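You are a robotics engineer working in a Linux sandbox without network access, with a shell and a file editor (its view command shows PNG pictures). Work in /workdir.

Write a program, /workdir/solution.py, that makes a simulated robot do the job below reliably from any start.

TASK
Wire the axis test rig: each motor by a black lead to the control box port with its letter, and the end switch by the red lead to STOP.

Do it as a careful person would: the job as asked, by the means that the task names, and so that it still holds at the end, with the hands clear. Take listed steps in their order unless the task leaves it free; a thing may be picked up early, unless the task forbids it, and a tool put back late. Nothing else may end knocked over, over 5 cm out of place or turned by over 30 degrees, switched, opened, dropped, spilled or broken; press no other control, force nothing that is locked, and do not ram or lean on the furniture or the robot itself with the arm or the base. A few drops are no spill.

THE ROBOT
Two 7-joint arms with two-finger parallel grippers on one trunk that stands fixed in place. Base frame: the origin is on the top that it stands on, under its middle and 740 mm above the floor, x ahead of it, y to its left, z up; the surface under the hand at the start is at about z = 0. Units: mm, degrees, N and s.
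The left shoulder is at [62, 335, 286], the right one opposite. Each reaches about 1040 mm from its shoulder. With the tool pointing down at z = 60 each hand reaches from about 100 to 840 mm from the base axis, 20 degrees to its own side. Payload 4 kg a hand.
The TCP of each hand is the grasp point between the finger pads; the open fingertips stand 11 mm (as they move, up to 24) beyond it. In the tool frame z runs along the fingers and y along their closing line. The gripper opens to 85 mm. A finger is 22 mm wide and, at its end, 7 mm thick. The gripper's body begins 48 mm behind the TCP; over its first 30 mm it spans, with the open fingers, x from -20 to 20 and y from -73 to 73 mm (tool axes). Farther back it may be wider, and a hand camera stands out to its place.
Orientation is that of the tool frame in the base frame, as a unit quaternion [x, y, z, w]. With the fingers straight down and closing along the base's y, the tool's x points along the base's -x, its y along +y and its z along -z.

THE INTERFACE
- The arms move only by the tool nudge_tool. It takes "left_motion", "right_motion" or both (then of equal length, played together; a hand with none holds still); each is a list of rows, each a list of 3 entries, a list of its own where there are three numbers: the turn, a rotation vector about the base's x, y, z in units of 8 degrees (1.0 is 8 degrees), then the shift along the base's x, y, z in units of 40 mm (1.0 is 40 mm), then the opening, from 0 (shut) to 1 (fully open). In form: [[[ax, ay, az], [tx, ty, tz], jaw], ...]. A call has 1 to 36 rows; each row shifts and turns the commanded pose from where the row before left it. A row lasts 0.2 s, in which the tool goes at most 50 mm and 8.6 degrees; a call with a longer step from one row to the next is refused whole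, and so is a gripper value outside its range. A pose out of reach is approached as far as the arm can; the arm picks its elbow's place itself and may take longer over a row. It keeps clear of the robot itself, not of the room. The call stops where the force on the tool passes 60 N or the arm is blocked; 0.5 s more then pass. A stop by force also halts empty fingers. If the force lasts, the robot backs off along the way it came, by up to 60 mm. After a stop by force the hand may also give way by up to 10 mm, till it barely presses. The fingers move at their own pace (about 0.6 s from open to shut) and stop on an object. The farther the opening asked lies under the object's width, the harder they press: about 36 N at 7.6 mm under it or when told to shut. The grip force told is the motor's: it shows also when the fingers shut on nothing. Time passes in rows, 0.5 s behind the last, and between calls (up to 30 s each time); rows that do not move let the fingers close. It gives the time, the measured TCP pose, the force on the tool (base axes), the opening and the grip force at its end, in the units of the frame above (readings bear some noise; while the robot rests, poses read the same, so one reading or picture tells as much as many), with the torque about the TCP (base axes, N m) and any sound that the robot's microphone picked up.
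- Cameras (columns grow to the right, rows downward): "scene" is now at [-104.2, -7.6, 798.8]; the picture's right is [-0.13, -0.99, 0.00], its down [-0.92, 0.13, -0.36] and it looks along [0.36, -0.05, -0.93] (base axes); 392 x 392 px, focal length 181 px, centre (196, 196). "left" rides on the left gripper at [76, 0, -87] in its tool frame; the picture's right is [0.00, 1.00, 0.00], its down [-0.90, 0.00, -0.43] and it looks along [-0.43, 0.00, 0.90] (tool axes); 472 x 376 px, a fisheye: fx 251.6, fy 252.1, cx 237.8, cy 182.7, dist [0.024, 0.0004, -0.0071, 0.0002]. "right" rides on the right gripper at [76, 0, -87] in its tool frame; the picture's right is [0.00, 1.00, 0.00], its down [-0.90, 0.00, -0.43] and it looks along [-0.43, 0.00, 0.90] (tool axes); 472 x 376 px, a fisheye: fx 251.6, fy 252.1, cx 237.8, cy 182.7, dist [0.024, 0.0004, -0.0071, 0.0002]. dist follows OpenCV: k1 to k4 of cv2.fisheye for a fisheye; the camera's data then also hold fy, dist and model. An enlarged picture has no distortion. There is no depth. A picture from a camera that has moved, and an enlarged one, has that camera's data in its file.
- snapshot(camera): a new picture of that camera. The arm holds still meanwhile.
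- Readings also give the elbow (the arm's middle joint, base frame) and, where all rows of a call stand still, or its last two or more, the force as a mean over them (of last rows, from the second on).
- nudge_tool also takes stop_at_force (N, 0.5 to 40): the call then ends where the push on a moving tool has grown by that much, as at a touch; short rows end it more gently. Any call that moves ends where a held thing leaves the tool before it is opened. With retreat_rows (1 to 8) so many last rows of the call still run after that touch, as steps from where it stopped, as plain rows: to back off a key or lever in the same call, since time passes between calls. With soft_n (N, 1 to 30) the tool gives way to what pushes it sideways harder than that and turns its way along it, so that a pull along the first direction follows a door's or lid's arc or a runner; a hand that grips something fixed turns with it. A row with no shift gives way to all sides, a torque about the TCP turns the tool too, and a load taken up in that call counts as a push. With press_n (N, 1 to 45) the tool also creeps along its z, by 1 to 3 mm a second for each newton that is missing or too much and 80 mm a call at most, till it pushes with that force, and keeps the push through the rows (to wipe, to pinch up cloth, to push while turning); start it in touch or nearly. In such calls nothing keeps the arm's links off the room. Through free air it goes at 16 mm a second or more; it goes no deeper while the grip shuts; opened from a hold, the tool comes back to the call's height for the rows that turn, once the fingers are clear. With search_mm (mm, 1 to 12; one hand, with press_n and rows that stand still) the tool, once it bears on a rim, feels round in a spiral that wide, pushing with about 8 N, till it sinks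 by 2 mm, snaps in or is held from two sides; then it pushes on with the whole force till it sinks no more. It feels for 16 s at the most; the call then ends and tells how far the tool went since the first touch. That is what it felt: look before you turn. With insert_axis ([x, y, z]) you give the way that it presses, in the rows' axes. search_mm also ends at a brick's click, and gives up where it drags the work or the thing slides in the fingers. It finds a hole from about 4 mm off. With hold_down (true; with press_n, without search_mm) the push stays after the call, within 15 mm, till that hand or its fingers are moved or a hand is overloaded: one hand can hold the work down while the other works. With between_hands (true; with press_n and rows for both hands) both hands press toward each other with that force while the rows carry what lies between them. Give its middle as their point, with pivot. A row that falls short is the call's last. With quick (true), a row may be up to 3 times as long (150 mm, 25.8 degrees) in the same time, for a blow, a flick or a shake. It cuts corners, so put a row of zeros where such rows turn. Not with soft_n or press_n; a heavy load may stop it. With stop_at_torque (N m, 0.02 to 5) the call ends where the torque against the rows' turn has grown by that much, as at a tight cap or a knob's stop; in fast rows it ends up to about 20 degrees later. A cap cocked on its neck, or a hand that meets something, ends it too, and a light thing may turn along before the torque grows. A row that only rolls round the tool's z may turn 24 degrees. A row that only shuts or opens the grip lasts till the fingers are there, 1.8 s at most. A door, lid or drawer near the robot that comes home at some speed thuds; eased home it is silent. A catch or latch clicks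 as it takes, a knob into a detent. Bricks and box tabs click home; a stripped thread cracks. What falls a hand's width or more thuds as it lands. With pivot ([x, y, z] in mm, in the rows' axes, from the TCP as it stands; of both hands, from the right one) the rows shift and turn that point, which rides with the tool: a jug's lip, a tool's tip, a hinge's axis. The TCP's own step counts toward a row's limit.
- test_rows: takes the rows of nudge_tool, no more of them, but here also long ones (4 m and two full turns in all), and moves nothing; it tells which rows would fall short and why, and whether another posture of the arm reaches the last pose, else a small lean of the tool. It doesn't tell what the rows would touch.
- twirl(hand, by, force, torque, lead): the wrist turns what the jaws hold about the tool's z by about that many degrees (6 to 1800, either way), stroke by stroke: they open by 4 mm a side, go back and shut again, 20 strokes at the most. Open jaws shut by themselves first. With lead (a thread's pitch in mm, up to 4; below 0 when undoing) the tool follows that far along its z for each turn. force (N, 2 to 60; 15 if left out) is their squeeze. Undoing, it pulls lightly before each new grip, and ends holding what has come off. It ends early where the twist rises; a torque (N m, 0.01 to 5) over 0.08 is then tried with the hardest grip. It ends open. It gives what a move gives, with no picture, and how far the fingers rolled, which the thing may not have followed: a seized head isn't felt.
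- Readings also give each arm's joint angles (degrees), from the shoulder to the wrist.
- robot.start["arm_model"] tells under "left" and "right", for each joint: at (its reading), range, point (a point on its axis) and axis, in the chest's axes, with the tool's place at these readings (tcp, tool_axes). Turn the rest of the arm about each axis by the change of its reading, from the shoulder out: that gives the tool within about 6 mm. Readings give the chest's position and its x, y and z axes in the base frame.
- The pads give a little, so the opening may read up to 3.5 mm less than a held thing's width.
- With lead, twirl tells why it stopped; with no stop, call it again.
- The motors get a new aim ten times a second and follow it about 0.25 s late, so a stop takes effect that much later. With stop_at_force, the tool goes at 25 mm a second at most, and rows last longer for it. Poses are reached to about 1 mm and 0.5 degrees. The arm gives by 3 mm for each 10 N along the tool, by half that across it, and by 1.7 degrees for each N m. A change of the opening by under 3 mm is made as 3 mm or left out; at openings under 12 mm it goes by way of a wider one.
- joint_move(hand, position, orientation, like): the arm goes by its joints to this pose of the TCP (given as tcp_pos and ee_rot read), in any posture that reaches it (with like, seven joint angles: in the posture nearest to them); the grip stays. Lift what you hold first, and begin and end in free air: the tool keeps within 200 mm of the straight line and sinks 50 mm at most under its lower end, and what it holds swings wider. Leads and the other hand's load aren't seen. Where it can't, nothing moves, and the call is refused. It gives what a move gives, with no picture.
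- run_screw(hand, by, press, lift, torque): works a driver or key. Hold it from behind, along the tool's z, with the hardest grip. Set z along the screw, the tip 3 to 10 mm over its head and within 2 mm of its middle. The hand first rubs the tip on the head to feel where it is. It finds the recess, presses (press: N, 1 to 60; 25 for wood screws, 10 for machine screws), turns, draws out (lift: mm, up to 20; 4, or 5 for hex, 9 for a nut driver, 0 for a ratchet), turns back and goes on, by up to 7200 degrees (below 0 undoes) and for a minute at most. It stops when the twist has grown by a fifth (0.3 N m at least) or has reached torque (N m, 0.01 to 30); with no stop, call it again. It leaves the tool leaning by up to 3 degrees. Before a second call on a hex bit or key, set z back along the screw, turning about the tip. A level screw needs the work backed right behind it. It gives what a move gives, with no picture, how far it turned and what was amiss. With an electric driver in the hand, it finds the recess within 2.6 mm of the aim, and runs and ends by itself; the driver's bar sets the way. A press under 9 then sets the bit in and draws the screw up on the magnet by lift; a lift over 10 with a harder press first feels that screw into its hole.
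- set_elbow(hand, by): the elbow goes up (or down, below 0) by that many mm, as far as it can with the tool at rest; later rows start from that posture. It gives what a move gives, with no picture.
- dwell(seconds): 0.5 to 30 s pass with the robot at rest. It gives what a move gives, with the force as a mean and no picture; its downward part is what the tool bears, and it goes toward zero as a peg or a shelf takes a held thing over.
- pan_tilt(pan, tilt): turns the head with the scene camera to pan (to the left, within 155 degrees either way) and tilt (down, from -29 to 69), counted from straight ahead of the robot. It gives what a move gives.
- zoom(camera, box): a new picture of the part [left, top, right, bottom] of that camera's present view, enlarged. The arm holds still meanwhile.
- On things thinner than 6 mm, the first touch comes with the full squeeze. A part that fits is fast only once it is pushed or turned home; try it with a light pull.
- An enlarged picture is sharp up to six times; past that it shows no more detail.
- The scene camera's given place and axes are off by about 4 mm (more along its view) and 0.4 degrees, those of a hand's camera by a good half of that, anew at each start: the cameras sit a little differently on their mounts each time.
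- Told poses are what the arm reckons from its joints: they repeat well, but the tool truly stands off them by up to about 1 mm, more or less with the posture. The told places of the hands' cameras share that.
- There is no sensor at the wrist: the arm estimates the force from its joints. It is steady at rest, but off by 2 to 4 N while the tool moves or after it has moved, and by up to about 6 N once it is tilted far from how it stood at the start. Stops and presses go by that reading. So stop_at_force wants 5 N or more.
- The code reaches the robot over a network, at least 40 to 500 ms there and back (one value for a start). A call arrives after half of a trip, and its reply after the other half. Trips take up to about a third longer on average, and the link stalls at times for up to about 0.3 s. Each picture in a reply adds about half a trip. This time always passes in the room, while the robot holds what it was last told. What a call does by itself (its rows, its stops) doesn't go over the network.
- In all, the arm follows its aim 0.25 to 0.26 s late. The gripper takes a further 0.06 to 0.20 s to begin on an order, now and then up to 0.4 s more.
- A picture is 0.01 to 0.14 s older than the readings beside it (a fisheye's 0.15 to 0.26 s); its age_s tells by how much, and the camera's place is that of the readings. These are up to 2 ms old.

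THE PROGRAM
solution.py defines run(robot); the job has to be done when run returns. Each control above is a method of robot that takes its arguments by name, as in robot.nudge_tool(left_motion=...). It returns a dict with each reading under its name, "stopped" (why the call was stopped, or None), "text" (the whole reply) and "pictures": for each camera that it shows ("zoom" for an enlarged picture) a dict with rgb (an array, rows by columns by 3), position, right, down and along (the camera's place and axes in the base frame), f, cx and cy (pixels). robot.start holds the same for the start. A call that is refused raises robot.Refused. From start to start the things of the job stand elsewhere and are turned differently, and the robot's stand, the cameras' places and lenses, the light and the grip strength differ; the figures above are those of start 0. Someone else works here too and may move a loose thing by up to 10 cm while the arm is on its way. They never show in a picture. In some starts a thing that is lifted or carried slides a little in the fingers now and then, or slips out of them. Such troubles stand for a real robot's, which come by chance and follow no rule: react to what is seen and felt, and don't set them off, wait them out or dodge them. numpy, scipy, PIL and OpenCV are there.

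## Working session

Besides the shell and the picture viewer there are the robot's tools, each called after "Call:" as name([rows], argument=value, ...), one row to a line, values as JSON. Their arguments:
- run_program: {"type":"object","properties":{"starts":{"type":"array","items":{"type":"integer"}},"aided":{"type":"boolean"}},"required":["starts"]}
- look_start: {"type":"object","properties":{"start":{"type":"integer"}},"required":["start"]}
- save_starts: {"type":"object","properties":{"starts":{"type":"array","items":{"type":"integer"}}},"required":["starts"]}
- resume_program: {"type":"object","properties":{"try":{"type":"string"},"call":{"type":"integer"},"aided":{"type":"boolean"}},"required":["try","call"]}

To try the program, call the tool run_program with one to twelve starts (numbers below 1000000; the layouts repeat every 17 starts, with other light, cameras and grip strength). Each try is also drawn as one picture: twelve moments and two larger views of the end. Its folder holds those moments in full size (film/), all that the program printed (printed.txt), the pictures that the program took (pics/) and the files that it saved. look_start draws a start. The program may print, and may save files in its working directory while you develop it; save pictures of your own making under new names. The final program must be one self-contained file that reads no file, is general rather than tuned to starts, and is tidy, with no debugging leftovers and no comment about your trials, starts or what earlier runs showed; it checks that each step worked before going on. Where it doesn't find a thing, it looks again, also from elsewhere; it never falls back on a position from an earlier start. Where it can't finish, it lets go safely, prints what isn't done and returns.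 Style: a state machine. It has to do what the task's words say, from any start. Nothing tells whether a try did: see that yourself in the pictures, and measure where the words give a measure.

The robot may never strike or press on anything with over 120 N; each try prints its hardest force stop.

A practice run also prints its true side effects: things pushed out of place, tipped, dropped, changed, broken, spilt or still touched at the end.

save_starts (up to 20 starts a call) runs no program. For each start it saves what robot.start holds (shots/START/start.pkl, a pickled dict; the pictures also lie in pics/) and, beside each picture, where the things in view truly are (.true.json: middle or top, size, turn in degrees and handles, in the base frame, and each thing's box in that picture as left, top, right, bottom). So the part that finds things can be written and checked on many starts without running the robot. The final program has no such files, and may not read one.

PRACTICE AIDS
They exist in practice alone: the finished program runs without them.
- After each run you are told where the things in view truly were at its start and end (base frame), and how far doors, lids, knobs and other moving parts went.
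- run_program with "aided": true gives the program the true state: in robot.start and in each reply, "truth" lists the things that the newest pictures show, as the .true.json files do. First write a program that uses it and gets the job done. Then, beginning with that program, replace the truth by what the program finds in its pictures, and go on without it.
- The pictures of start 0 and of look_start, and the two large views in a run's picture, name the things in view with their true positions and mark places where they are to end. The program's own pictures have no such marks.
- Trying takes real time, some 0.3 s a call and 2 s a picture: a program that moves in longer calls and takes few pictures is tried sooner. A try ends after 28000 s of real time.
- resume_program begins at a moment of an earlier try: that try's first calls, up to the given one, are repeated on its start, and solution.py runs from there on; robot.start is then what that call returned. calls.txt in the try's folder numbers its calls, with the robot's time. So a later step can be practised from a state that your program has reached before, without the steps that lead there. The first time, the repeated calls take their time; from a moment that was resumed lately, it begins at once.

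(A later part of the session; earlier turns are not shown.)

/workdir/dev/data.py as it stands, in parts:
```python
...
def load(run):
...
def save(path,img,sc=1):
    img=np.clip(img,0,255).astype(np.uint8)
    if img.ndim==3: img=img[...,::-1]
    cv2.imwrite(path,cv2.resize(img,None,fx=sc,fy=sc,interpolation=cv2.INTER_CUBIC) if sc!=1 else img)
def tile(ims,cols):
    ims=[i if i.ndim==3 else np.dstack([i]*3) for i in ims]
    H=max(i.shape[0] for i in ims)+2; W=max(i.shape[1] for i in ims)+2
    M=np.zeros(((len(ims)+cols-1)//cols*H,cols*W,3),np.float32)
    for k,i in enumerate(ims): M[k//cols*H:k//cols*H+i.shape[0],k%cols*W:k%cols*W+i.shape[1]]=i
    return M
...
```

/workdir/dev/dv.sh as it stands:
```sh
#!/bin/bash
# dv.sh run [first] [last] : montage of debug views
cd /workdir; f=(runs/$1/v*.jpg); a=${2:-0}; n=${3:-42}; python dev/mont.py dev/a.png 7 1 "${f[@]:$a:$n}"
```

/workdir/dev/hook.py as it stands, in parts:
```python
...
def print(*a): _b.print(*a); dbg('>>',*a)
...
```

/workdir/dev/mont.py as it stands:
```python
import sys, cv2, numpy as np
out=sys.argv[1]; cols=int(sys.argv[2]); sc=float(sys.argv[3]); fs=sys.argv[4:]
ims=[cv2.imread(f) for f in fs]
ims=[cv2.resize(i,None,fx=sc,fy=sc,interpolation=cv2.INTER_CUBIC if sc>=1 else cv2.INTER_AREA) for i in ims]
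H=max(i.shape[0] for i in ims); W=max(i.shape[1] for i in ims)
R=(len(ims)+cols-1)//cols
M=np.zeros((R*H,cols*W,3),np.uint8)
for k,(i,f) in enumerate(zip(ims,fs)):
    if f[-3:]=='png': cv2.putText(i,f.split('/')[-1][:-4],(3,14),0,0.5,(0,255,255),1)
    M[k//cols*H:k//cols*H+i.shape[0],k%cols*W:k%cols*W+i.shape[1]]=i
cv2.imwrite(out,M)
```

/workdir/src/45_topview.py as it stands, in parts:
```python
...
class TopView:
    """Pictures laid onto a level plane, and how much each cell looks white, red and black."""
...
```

View /workdir/dev/a.png

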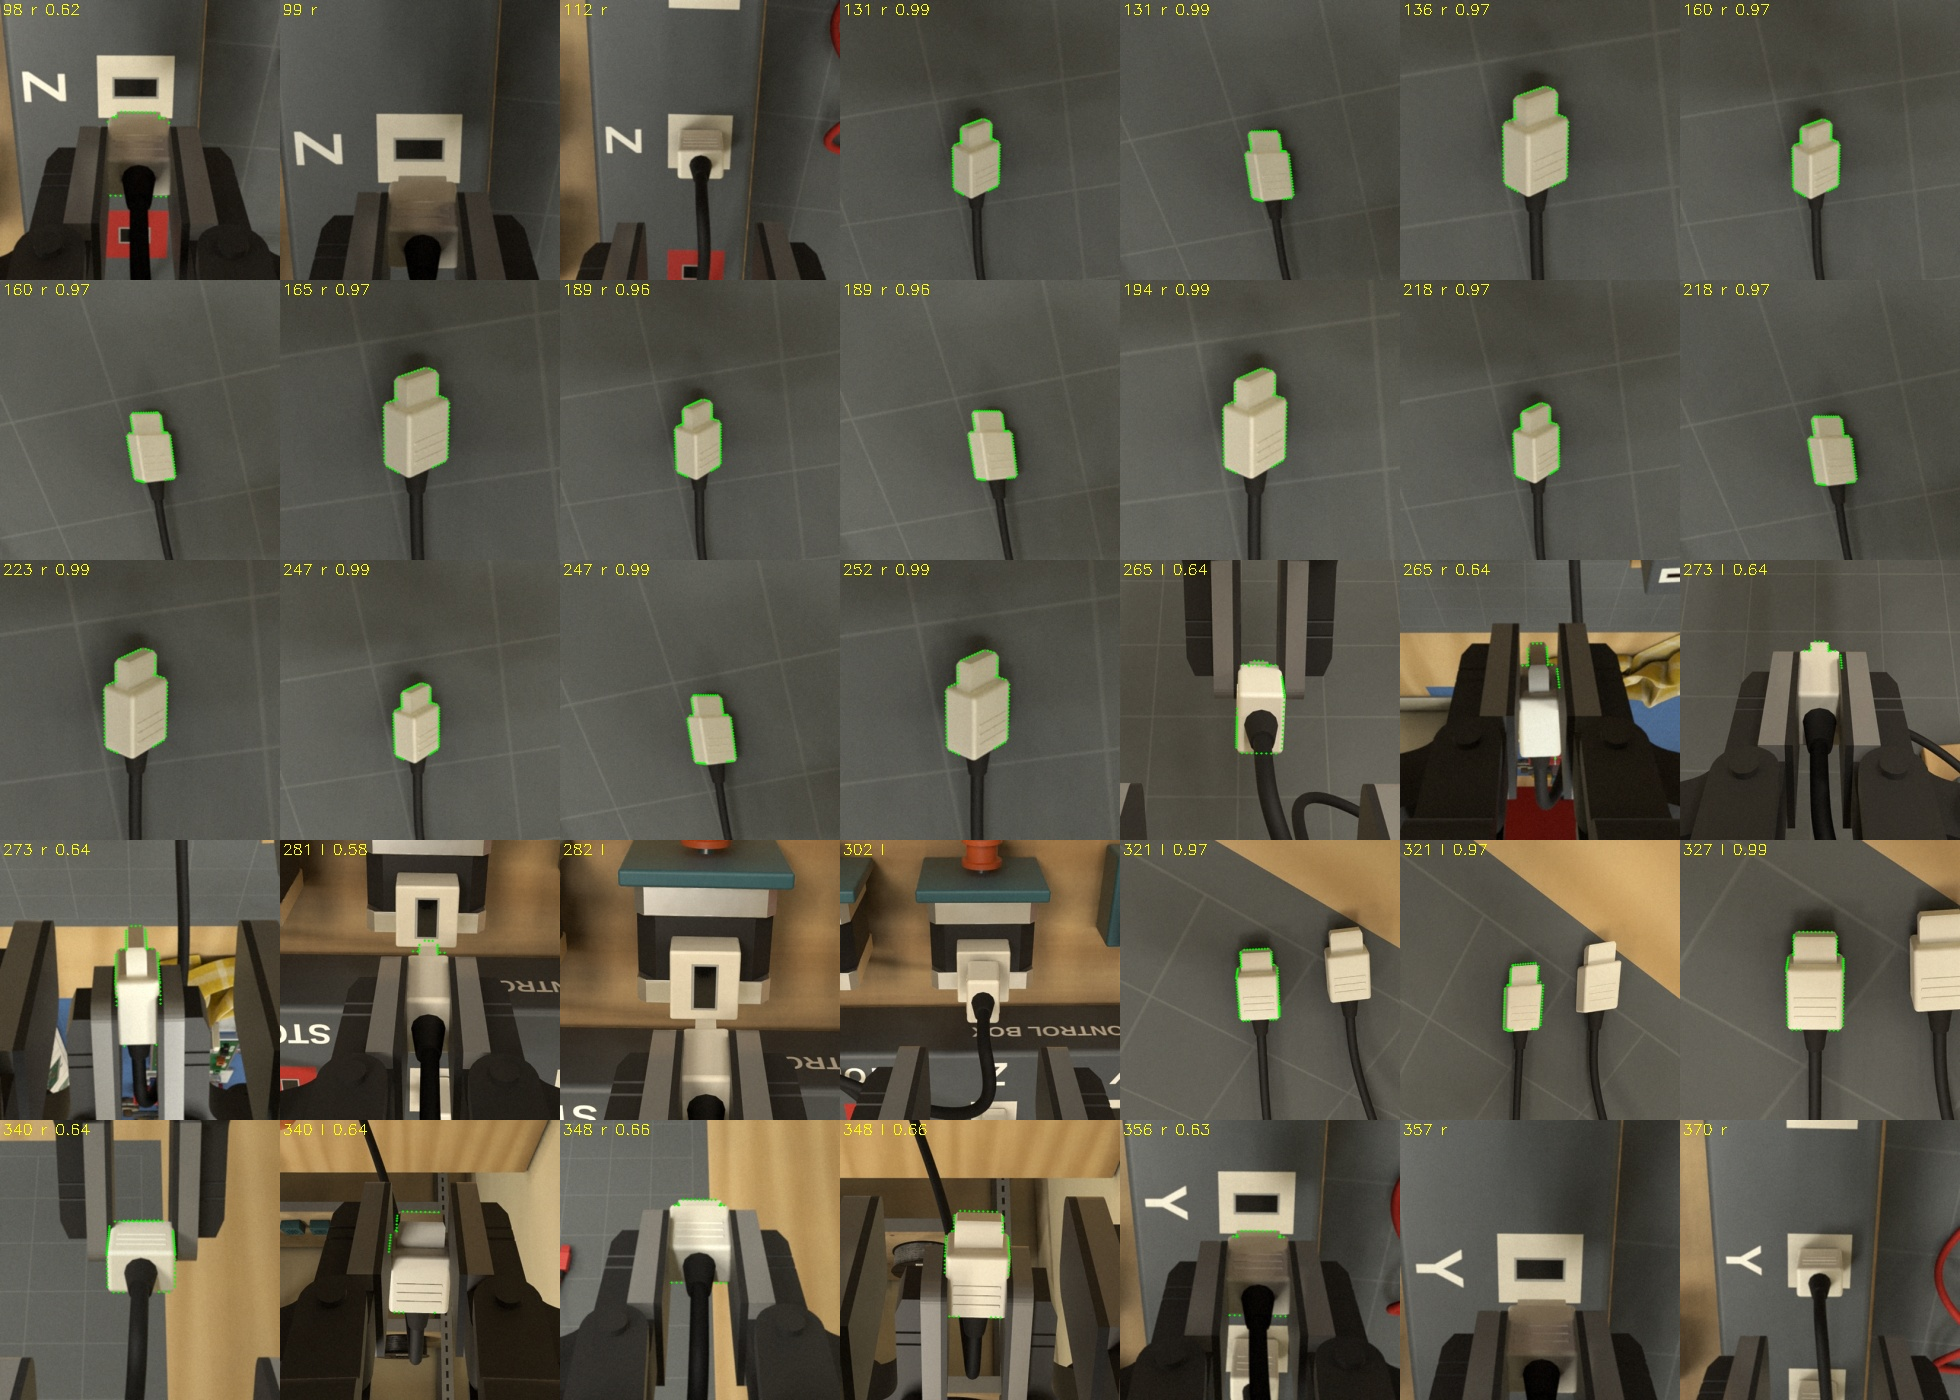

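```bash
cd /workdir; cat > dev/v7.py <<'P'
exec(open('/workdir/dev/data.py').read())
import re
ims=[]
for run in sys.argv[1:]:
    start,pics,fixes=load(run)
    L=open(f'runs/{run}/debug.txt').read().split('\n'); n=0; seen=0
    for l in L:
        m=re.match(r'  #(\d+)',l)
        if m: n=int(m.group(1))
        if l.startswith(('PLUGS','PICK')): last=l
        if '>> measure' in l and seen<2:
            seen+=1
            ps=[p for p in pics if p.n<=n][-2:]
            print(run,n,last,[(t['centre'],t.get('tilt')) for t in ps[0].truth if t['name'].endswith('plug')])
            ims+=[cv2.resize(p.rgb,(330,330)) for p in ps]
save('dev/a.png',tile(ims,4))
P
python dev/v7.py 015_start3 015_start7
```

```text
015_start3 519 PICK right [329.5  22.    5.5] 0.2970086723544769 False [([267.0, 14.0, 67.0], 1), ([180.0, -1.0, 81.0], 7), ([262.0, 74.0, 67.0], 0), ([169.0, 143.0, 79.0], 0), ([84.0, -201.0, 6.0], 90), ([101.0, -237.0, 6.0], 90), ([344.0, 8.0, 12.0], 62), ([273.0, -45.0, 67.0], 3), ([312.0, 666.0, 18.0], 0)]
015_start3 536 PICK right [329.5  22.    5.5] 0.29594179451440805 False [([267.0, 14.0, 67.0], 1), ([180.0, -1.0, 81.0], 7), ([262.0, 74.0, 67.0], 0), ([169.0, 143.0, 79.0], 0), ([84.0, -201.0, 6.0], 90), ([101.0, -237.0, 6.0], 90), ([344.0, 8.0, 12.0], 62), ([273.0, -45.0, 67.0], 3), ([312.0, 666.0, 18.0], 0)]
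015_start7 461 PICK left [407.5  14.5   5.5] 1.0272558126459033 True [([398.0, 19.0, 6.0], 90), ([398.0, 14.0, 19.0], 90), ([165.0, 14.0, 79.0], 2), ([291.0, 55.0, 11.0], 60), ([242.0, 91.0, 67.0], 3), ([360.0, 161.0, 17.0], 46), ([303.0, 266.0, 6.0], 90), ([341.0, 278.0, 6.0], 91)]
015_start7 478 PICK left [407.5  14.5   5.5] 1.0272558126459033 True [([398.0, 19.0, 6.0], 90), ([398.0, 14.0, 19.0], 90), ([165.0, 14.0, 79.0], 2), ([291.0, 55.0, 11.0], 60), ([242.0, 91.0, 67.0], 3), ([360.0, 161.0, 17.0], 46), ([303.0, 266.0, 6.0], 90), ([341.0, 278.0, 6.0], 91)]
```

View /workdir/dev/a.png

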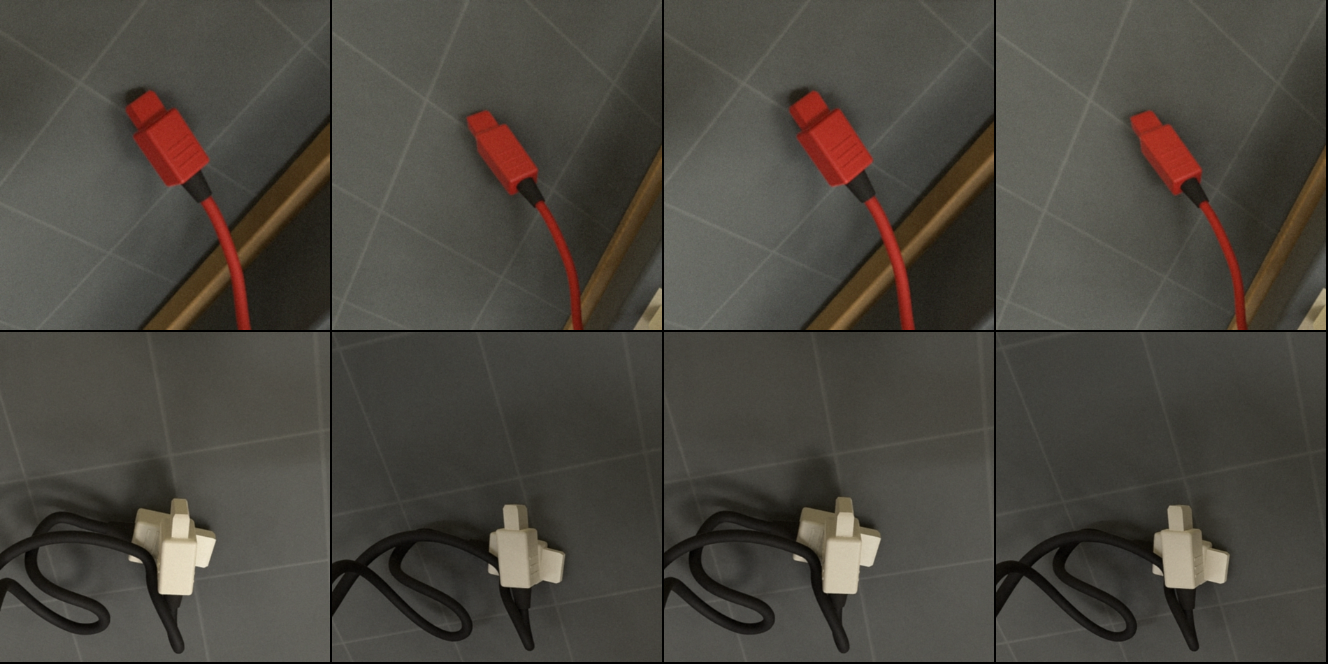

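```bash
cd /workdir; grep -n "STATE\|>>" runs/015_start7/debug.txt | tr '\n' ' ' | sed 's/STATE //g' | cut -c1-1500; dev/dv.sh 015_start7 0 28
```

```text
1:find_rig 61:survey 71:choose 74:measure 87:pick_up 99:present 105:hand_over 123:carry 127:aim_plug 133:insert 146:release 152:survey 163:find_rig 209:look_over 218:choose 221:measure 234:pick_up 246:lay_down 252:survey 265:choose 268:measure 281:pick_up 291:>> pick_up: the fingers came down on something 292:recover 298:survey 308:choose 311:measure 324:pick_up 336:present 342:hand_over 350:>> hand_over: the fingers closed to 23.7 mm, not on the plug alone 351:recover 357:lay_down 363:survey 376:choose 379:measure 392:pick_up 404:present 409:hand_over 427:carry 430:aim_plug 436:insert 446:release 452:survey 464:choose 467:measure 480:pick_up 492:present 498:hand_over 516:carry 520:aim_plug 526:insert 543:release 549:survey 562:choose 565:measure 578:pick_up 590:lay_down 596:survey 609:choose 612:measure 621:>> measure: the plug is not where it was seen 622:recover 623:survey 635:choose 638:measure 647:>> measure: the plug is not where it was seen 648:recover 649:survey 661:choose 664:measure 673:>> measure: the plug is not where it was seen 674:recover 675:survey 687:choose 690:measure 699:>> measure: the plug is not where it was seen 700:recover 701:>> Not done: 5 plugs are not in their sockets. 702:>> cpu 77.0 calls 512 
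```

View /workdir/dev/a.png

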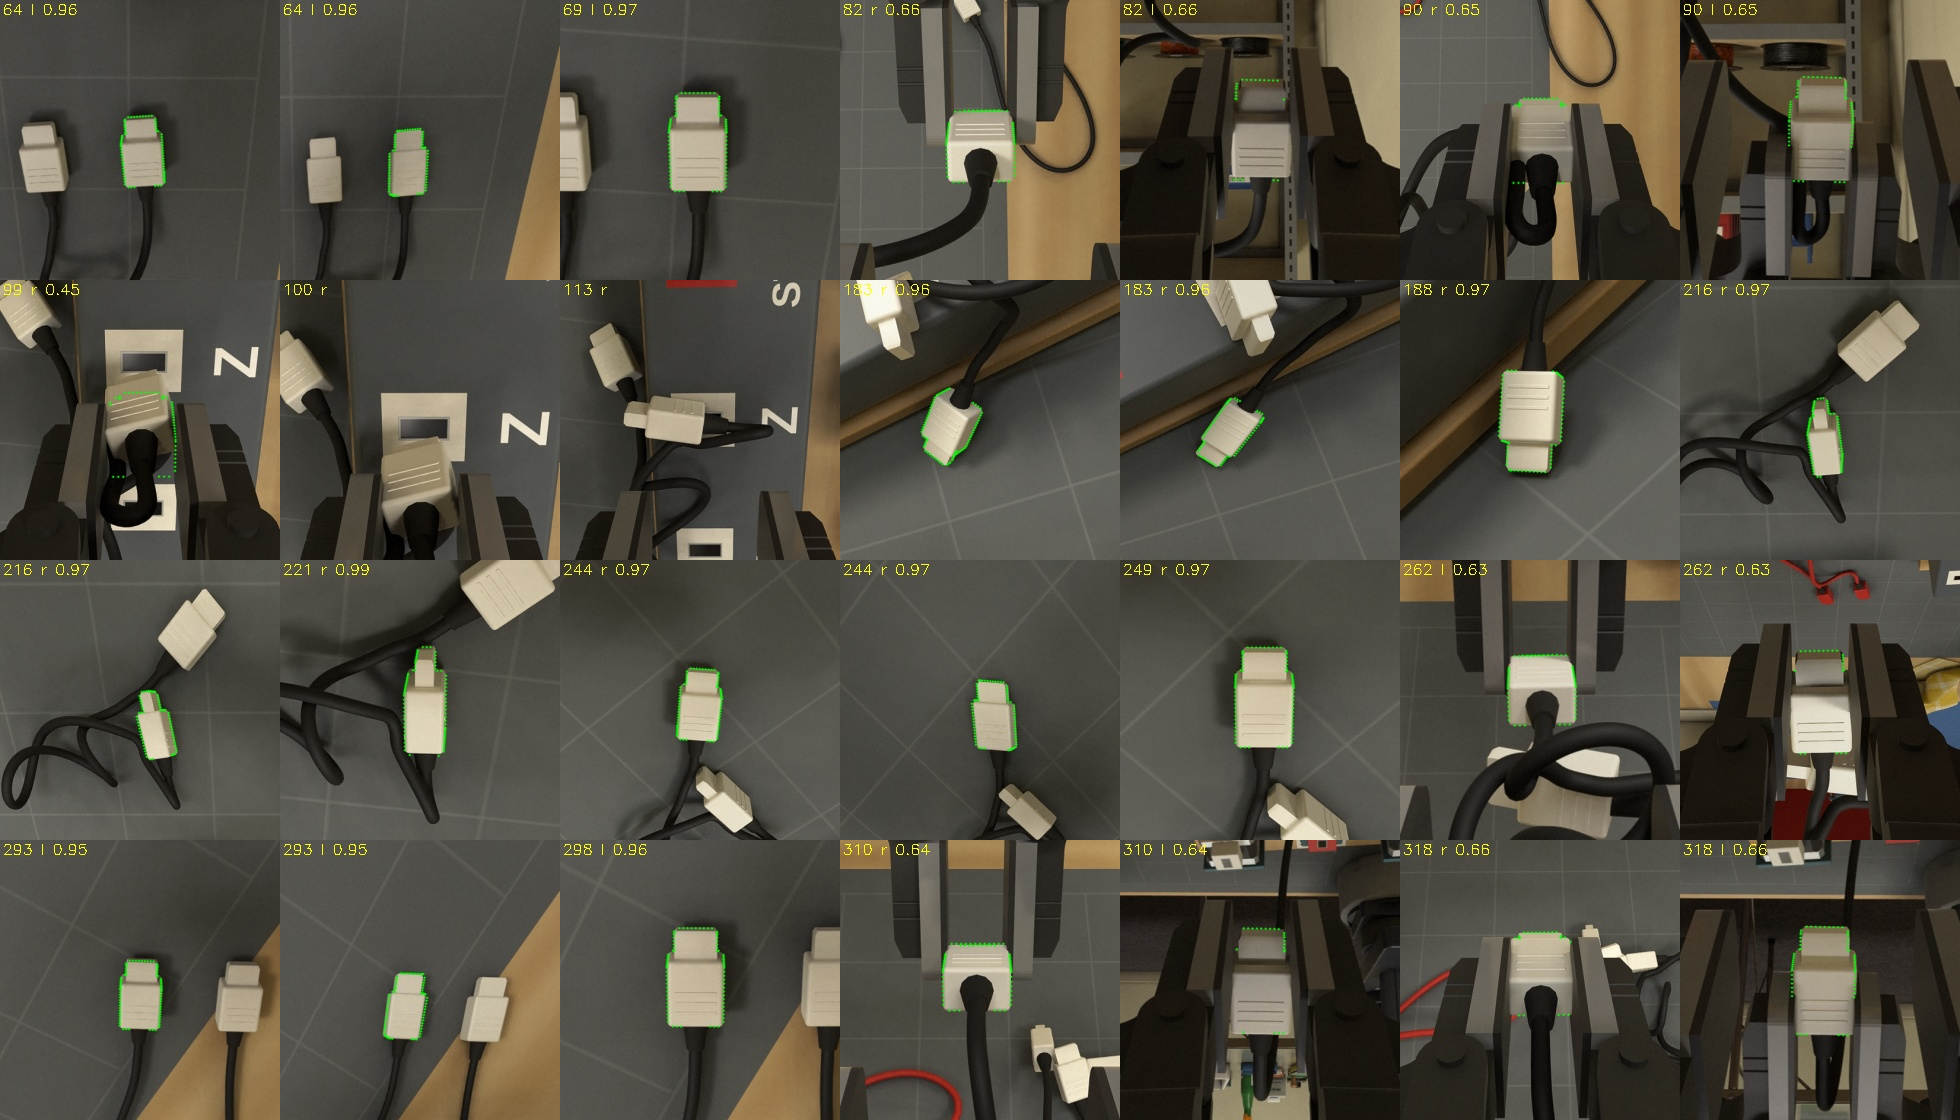

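```bash
cd /workdir; sed -n 74,126p runs/015_start7/debug.txt | cut -c1-170; python - <<'P'
import pickle,numpy as np
start,log=pickle.load(open('/workdir/runs/015_start7/log.pkl','rb'))
for n,(name,k,r) in enumerate(log,1):
    if n in(64,69,81,82,89,90,99,113) and r.get('truth'):
        print(n,[(t['name'][:7],t['centre'],t.get('size')) for t in r['truth'] if 'motor' in t['name']])
P
ls runs/015_start7/film
```

```text
STATE measure
  #57 test left every row is in reach
  #58 nudge l  t99.4 p[481.0, 343.9, 94.2] F[-1.8, -0.5, 0.0] w85.2 q[1, 32, 4, 108, -4, 41, -85] 
  #59 dwell r  t100.6 p[379.5, -499.7, 340.6] F[-0.6, 1.0, -0.6] w85.2 q[-12, 7, 19, 93, -2, 80, 76] 
  #60 zoom left
  #61 nudge l  t102.2 p[431.1, 258.3, 116.3] F[-2.2, 1.1, 0.2] w85.2 q[15, 25, 5, 116, -3, 39, -98] 
  #62 dwell r  t103.4 p[379.5, -499.8, 340.6] F[-0.7, 1.1, -0.7] w85.2 q[-12, 7, 19, 93, -2, 80, 76] 
  #63 zoom left
  #64 nudge l  t105.1 p[481.2, 344.7, 94.2] F[-1.2, -0.7, 0.8] w85.2 q[0, 32, 4, 108, -3, 41, -85] 
FIT lying 0.9605263157894737 [[ -0.   -0.    1. ]
 [  1.    0.1   0. ]
 [ -0.1   1.    0. ]
 [482.4 338.7   5.9]]
STATE pick_up
  #65 test left every row is in reach
  #66 nudge l  t107.4 p[481.9, 342.3, 95.5] F[-1.7, -0.5, 0.7] w85.2 q[3, 31, 6, 109, -3, 40, -90] 
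  #67 test left every row is in reach
  #68 dwell r  t108.7 p[379.5, -499.7, 340.6] F[-0.6, 1.0, -0.7] w85.2 q[-12, 7, 19, 93, -2, 80, 76] 
  #69 zoom left
FIT again 0.9746835443037974 [0.1 0.  0. ]
  #70 nudge l  t110.6 p[481.9, 342.3, 95.4] F[-1.7, -0.6, 0.6] w27.9 q[3, 31, 6, 109, -3, 40, -90] 
  #71 nudge l  t111.9 p[481.8, 342.4, 43.2] F[-1.0, -1.1, 0.8] w27.9 q[3, 37, 5, 111, -4, 32, -89] 
  #72 nudge l {'stop_at_force': 10} t113.4 p[482.2, 343.1, 25.7] F[-1.1, -0.5, 2.7] w27.9 q[2, 40, 5, 111, -5, 29, -89] 
  #73 nudge l  t114.5 p[482.1, 343.2, 26.7] F[-0.9, -0.2, 2.3] w16.0 q[2, 40, 5, 111, -5, 30, -89] 
  #74 nudge l  t118.4 p[481.9, 342.6, 409.6] F[-1.2, 0.0, -1.1] w16.0 q[4, 15, 7, 70, -1, 95, -91] 
STATE present
  #75 test left every row is in reach
  #76 nudge l  t122.7 p[521.2, 19.8, 417.7] F[-2.3, 0.6, 0.9] w16.0 q[3, 22, -6, 82, -55, 74, -83] 
  #77 nudge r  t123.9 p[379.5, -499.7, 340.5] F[-0.5, 1.1, -0.7] w37.6 q[-12, 7, 19, 93, -2, 80, 76] 
  #78 test right every row is in reach
  #79 nudge r  t127.9 p[521.2, -54.1, 485.6] F[-0.7, -1.6, 1.6] w37.6 q[11, 23, -2, 55, -34, 93, 73] 
STATE hand_over
  #80 dwell r  t129.1 p[521.2, -54.1, 485.5] F[-0.7, -1.6, 1.6] w37.6 q[11, 23, -2, 55, -34, 93, 73] 
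  #81 zoom right
  #82 zoom left
FIT held ('right', 'left') 0.656086604465626 [-0.   0.7 -0.5] [-0.9  0.4 -0.4]
  #83 nudge r  t132.5 p[520.8, -25.9, 449.0] F[-2.0, -2.2, 1.0] w38.0 q[13, 23, -3, 63, -33, 84, 75] 
  #84 nudge r {'stop_at_force': 10} t134.6 p[520.9, -16.8, 437.3] F[-0.9, -2.7, 0.7] w37.6 q[15, 22, -3, 65, -32, 81, 75] 
  #85 nudge r  t136.1 p[520.9, -17.2, 437.5] F[-1.3, -1.6, 2.2] w16.0 q[14, 22, -3, 65, -32, 81, 75] 
  #86 nudge l  t137.4 p[521.0, 19.7, 417.2] F[0.4, 0.1, -0.3] w34.1 q[3, 22, -6, 82, -55, 74, -83] 
  #87 nudge l  t138.7 p[520.3, 63.6, 424.1] F[-1.6, -1.6, 0.9] w34.1 q[-2, 22, -5, 82, -54, 79, -80] 
  #88 dwell r  t139.9 p[520.9, -16.8, 437.1] F[-1.3, -0.8, 1.1] w16.0 q[15, 22, -3, 65, -32, 81, 75] 
  #89 zoom right
  #90 zoom left
FIT held ('right', 'left') 0.6506762181121224 [-0.3  0.5  1.3] [-0.2  0.4  0.3]
  #91 nudge l  t143.0 p[519.8, 96.4, 447.3] F[-1.3, -0.1, 1.4] w34.1 q[-5, 21, -4, 79, -54, 85, -81] 
  #92 test left every row is in reach
  #93 nudge l  t146.6 p[381.0, 499.6, 340.1] F[-1.5, -1.1, 0.6] w34.1 q[-14, 7, 17, 93, -2, 80, -104] 
  #94 nudge l  t148.9 p[379.8, 500.7, 339.8] F[-1.0, -1.2, 0.3] w85.2 q[-14, 7, 17, 93, -2, 80, -104] 
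STATE carry
  #95 test right every row is in reach
  #96 nudge r  t157.8 p[335.9, 31.3, 195.5] F[-1.4, 0.7, -0.6] w18.5 q[74, 27, 32, 96, -16, 61, -120] 
  #97 nudge r  t159.8 p[249.3, 31.3, 117.3] F[-0.2, 0.0, 0.1] w18.5 q[83, 29, 29, 111, -20, 44, -126] 
64 [('black m', [450.0, 257.0, 15.0], None), ('motor p', [441.0, 325.0, 6.0], [11.0, 16.0, 37.0]), ('motor p', [481.0, 328.0, 6.0], [11.0, 16.0, 37.0]), ('black m', [573.0, 120.0, 4.0], None), ('motor p', [514.0, 197.0, 6.0], [11.0, 16.0, 37.0]), ('motor p', [549.0, 216.0, 6.0], [11.0, 16.0, 37.0]), ('black m', [0.0, -119.0, 12.0], None), ('motor p', [77.0, -162.0, 6.0], [11.0, 16.0, 37.0]), ('motor p', [54.0, -196.0, 6.0], [11.0, 16.0, 37.0])]
69 [('black m', [450.0, 257.0, 15.0], None), ('motor p', [441.0, 325.0, 6.0], [11.0, 16.0, 37.0]), ('motor p', [481.0, 328.0, 6.0], [11.0, 16.0, 37.0]), ('black m', [573.0, 120.0, 4.0], None), ('motor p', [514.0, 197.0, 6.0], [11.0, 16.0, 37.0]), ('motor p', [549.0, 216.0, 6.0], [11.0, 16.0, 37.0]), ('black m', [0.0, -119.0, 12.0], None), ('motor p', [77.0, -162.0, 6.0], [11.0, 16.0, 37.0]), ('motor p', [54.0, -196.0, 6.0], [11.0, 16.0, 37.0])]
81 [('black m', [479.0, -51.0, 408.0], None), ('motor p', [490.0, -44.0, 317.0], [11.0, 16.0, 37.0]), ('motor p', [522.0, -6.0, 419.0], [11.0, 16.0, 37.0]), ('black m', [573.0, 120.0, 4.0], None), ('motor p', [514.0, 197.0, 6.0], [11.0, 16.0, 37.0]), ('motor p', [549.0, 216.0, 6.0], [11.0, 16.0, 37.0]), ('black m', [0.0, -119.0, 12.0], None), ('motor p', [77.0, -162.0, 6.0], [11.0, 16.0, 37.0]), ('motor p', [54.0, -196.0, 6.0], [11.0, 16.0, 37.0])]
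82 [('black m', [479.0, -51.0, 408.0], None), ('motor p', [490.0, -44.0, 317.0], [11.0, 16.0, 37.0]), ('motor p', [522.0, -6.0, 419.0], [11.0, 16.0, 37.0]), ('black m', [573.0, 120.0, 4.0], None), ('motor p', [514.0, 197.0, 6.0], [11.0, 16.0, 37.0]), ('motor p', [549.0, 216.0, 6.0], [11.0, 16.0, 37.0]), ('black m', [0.0, -119.0, 12.0], None), ('motor p', [77.0, -162.0, 6.0], [11.0, 16.0, 37.0]), ('motor p', [54.0, -196.0, 6.0], [11.0, 16.0, 37.0])]
89 [('black m', [497.0, -24.0, 383.0], None), ('motor p', [511.0, -22.0, 292.0], [11.0, 16.0, 37.0]), ('motor p', [522.0, -5.0, 418.0], [11.0, 16.0, 37.0]), ('black m', [573.0, 120.0, 4.0], None), ('motor p', [514.0, 197.0, 6.0], [11.0, 16.0, 37.0]), ('motor p', [549.0, 216.0, 6.0], [11.0, 16.0, 37.0]), ('black m', [0.0, -119.0, 12.0], None), ('motor p', [77.0, -162.0, 6.0], [11.0, 16.0, 37.0]), ('motor p', [54.0, -196.0, 6.0], [11.0, 16.0, 37.0])]
90 [('black m', [497.0, -24.0, 383.0], None), ('motor p', [511.0, -22.0, 292.0], [11.0, 16.0, 37.0]), ('motor p', [522.0, -5.0, 418.0], [11.0, 16.0, 37.0]), ('black m', [573.0, 120.0, 4.0], None), ('motor p', [514.0, 197.0, 6.0], [11.0, 16.0, 37.0]), ('motor p', [549.0, 216.0, 6.0], [11.0, 16.0, 37.0]), ('black m', [0.0, -119.0, 12.0], None), ('motor p', [77.0, -162.0, 6.0], [11.0, 16.0, 37.0]), ('motor p', [54.0, -196.0, 6.0], [11.0, 16.0, 37.0])]
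99 [('black m', [259.0, 60.0, 80.0], None), ('motor p', [292.0, 37.0, 16.0], [11.0, 16.0, 37.0]), ('motor p', [251.0, 29.0, 91.0], [11.0, 16.0, 37.0]), ('black m', [573.0, 120.0, 4.0], None), ('motor p', [514.0, 197.0, 6.0], [11.0, 16.0, 37.0]), ('motor p', [549.0, 216.0, 6.0], [11.0, 16.0, 37.0]), ('black m', [0.0, -119.0, 12.0], None), ('motor p', [77.0, -162.0, 6.0], [11.0, 16.0, 37.0]), ('motor p', [54.0, -196.0, 6.0], [11.0, 16.0, 37.0])]
113 [('black m', [259.0, 62.0, 66.0], None), ('motor p', [290.0, 25.0, 13.0], [11.0, 16.0, 37.0]), ('motor p', [259.0, 28.0, 64.0], [11.0, 16.0, 37.0]), ('black m', [573.0, 120.0, 4.0], None), ('motor p', [514.0, 197.0, 6.0], [11.0, 16.0, 37.0]), ('motor p', [549.0, 216.0, 6.0], [11.0, 16.0, 37.0]), ('black m', [0.0, -119.0, 12.0], None), ('motor p', [77.0, -162.0, 6.0], [11.0, 16.0, 37.0]), ('motor p', [54.0, -196.0, 6.0], [11.0, 16.0, 37.0])]
00_0s.png
01_31s.png
02_60s.png
03_106s.png
04_136s.png
05_176s.png
06_228s.png
07_298s.png
08_369s.png
09_519s.png
10_642s.png
11_756s.png
```

```bash
cd /workdir; cat > dev/v8.py <<'P'
exec(open('/workdir/dev/data.py').read())
ims=[]
for run in sys.argv[1:]:
    start,pics,fixes=load(run)
    v=TopView(pics[:6],np.array([240.,100,5]),(350,400),1.2)
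    ims.append(np.sqrt(np.rot90(v.rgb)[:,::-1]/255)*255)
    print(run,[(t['centre']) for t in start['truth'] if t['name'].endswith('lead')])
save('dev/a.png',tile(ims,3))
P
python dev/v8.py 015_start7 015_start3 015_start10 015_start13 015_start4 015_start5; python - <<'P'
import pickle,glob,numpy as np
# hanging length at each first handover
for f in sorted(glob.glob('/workdir/runs/01[45]*/')):
    try: F=pickle.load(open(f+'fits.pkl','rb'))
    except: continue
    for nm,n,ps,a,res,truth in F:
        if nm=='fit_held' and res[1][2,3]>380:
            print(f.split('/')[-2],n,sorted([t['centre'][2] for t in truth if t['name'].endswith('plug') and t['centre'][2]>90]))
P
```

```text
015_start7 [[450.0, 257.0, 15.0], [573.0, 120.0, 4.0], [0.0, -119.0, 12.0], [363.0, 201.0, 10.0]]
015_start3 [[466.0, -12.0, 5.0], [503.0, 7.0, 11.0], [6.0, -234.0, 5.0], [347.0, 47.0, 16.0]]
015_start10 [[385.0, 130.0, 6.0], [437.0, 176.0, 5.0], [42.0, -194.0, 8.0], [321.0, 157.0, 5.0]]
015_start13 [[443.0, 181.0, 14.0], [475.0, 126.0, 9.0], [95.0, -185.0, 12.0], [308.0, 272.0, 12.0]]
015_start4 [[435.0, 142.0, 8.0], [518.0, 123.0, 5.0], [-4.0, -225.0, 10.0], [403.0, 58.0, 9.0]]
015_start5 [[437.0, 81.0, 12.0], [577.0, 97.0, 16.0], [20.0, -217.0, 7.0], [396.0, 142.0, 4.0]]
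015_start10 82 [148.0, 417.0]
015_start10 90 [147.0, 417.0]
015_start10 217 [155.0, 420.0]
015_start10 225 [154.0, 420.0]
015_start10 383 [130.0, 414.0]
015_start10 391 [130.0, 414.0]
015_start13 80 [149.0, 418.0]
015_start13 88 [149.0, 418.0]
015_start3 82 [133.0, 414.0]
015_start3 90 [133.0, 413.0]
015_start3 340 [137.0, 417.0]
015_start3 348 [137.0, 418.0]
015_start3 473 [220.0, 416.0]
015_start3 481 [220.0, 416.0]
015_start4 83 [154.0, 419.0]
015_start4 91 [153.0, 419.0]
015_start5 81 [148.0, 418.0]
015_start5 89 [147.0, 418.0]
015_start7 82 [317.0, 419.0]
015_start7 90 [292.0, 418.0]
015_start7 375 [231.0, 417.0]
015_start7 383 [231.0, 417.0]
```

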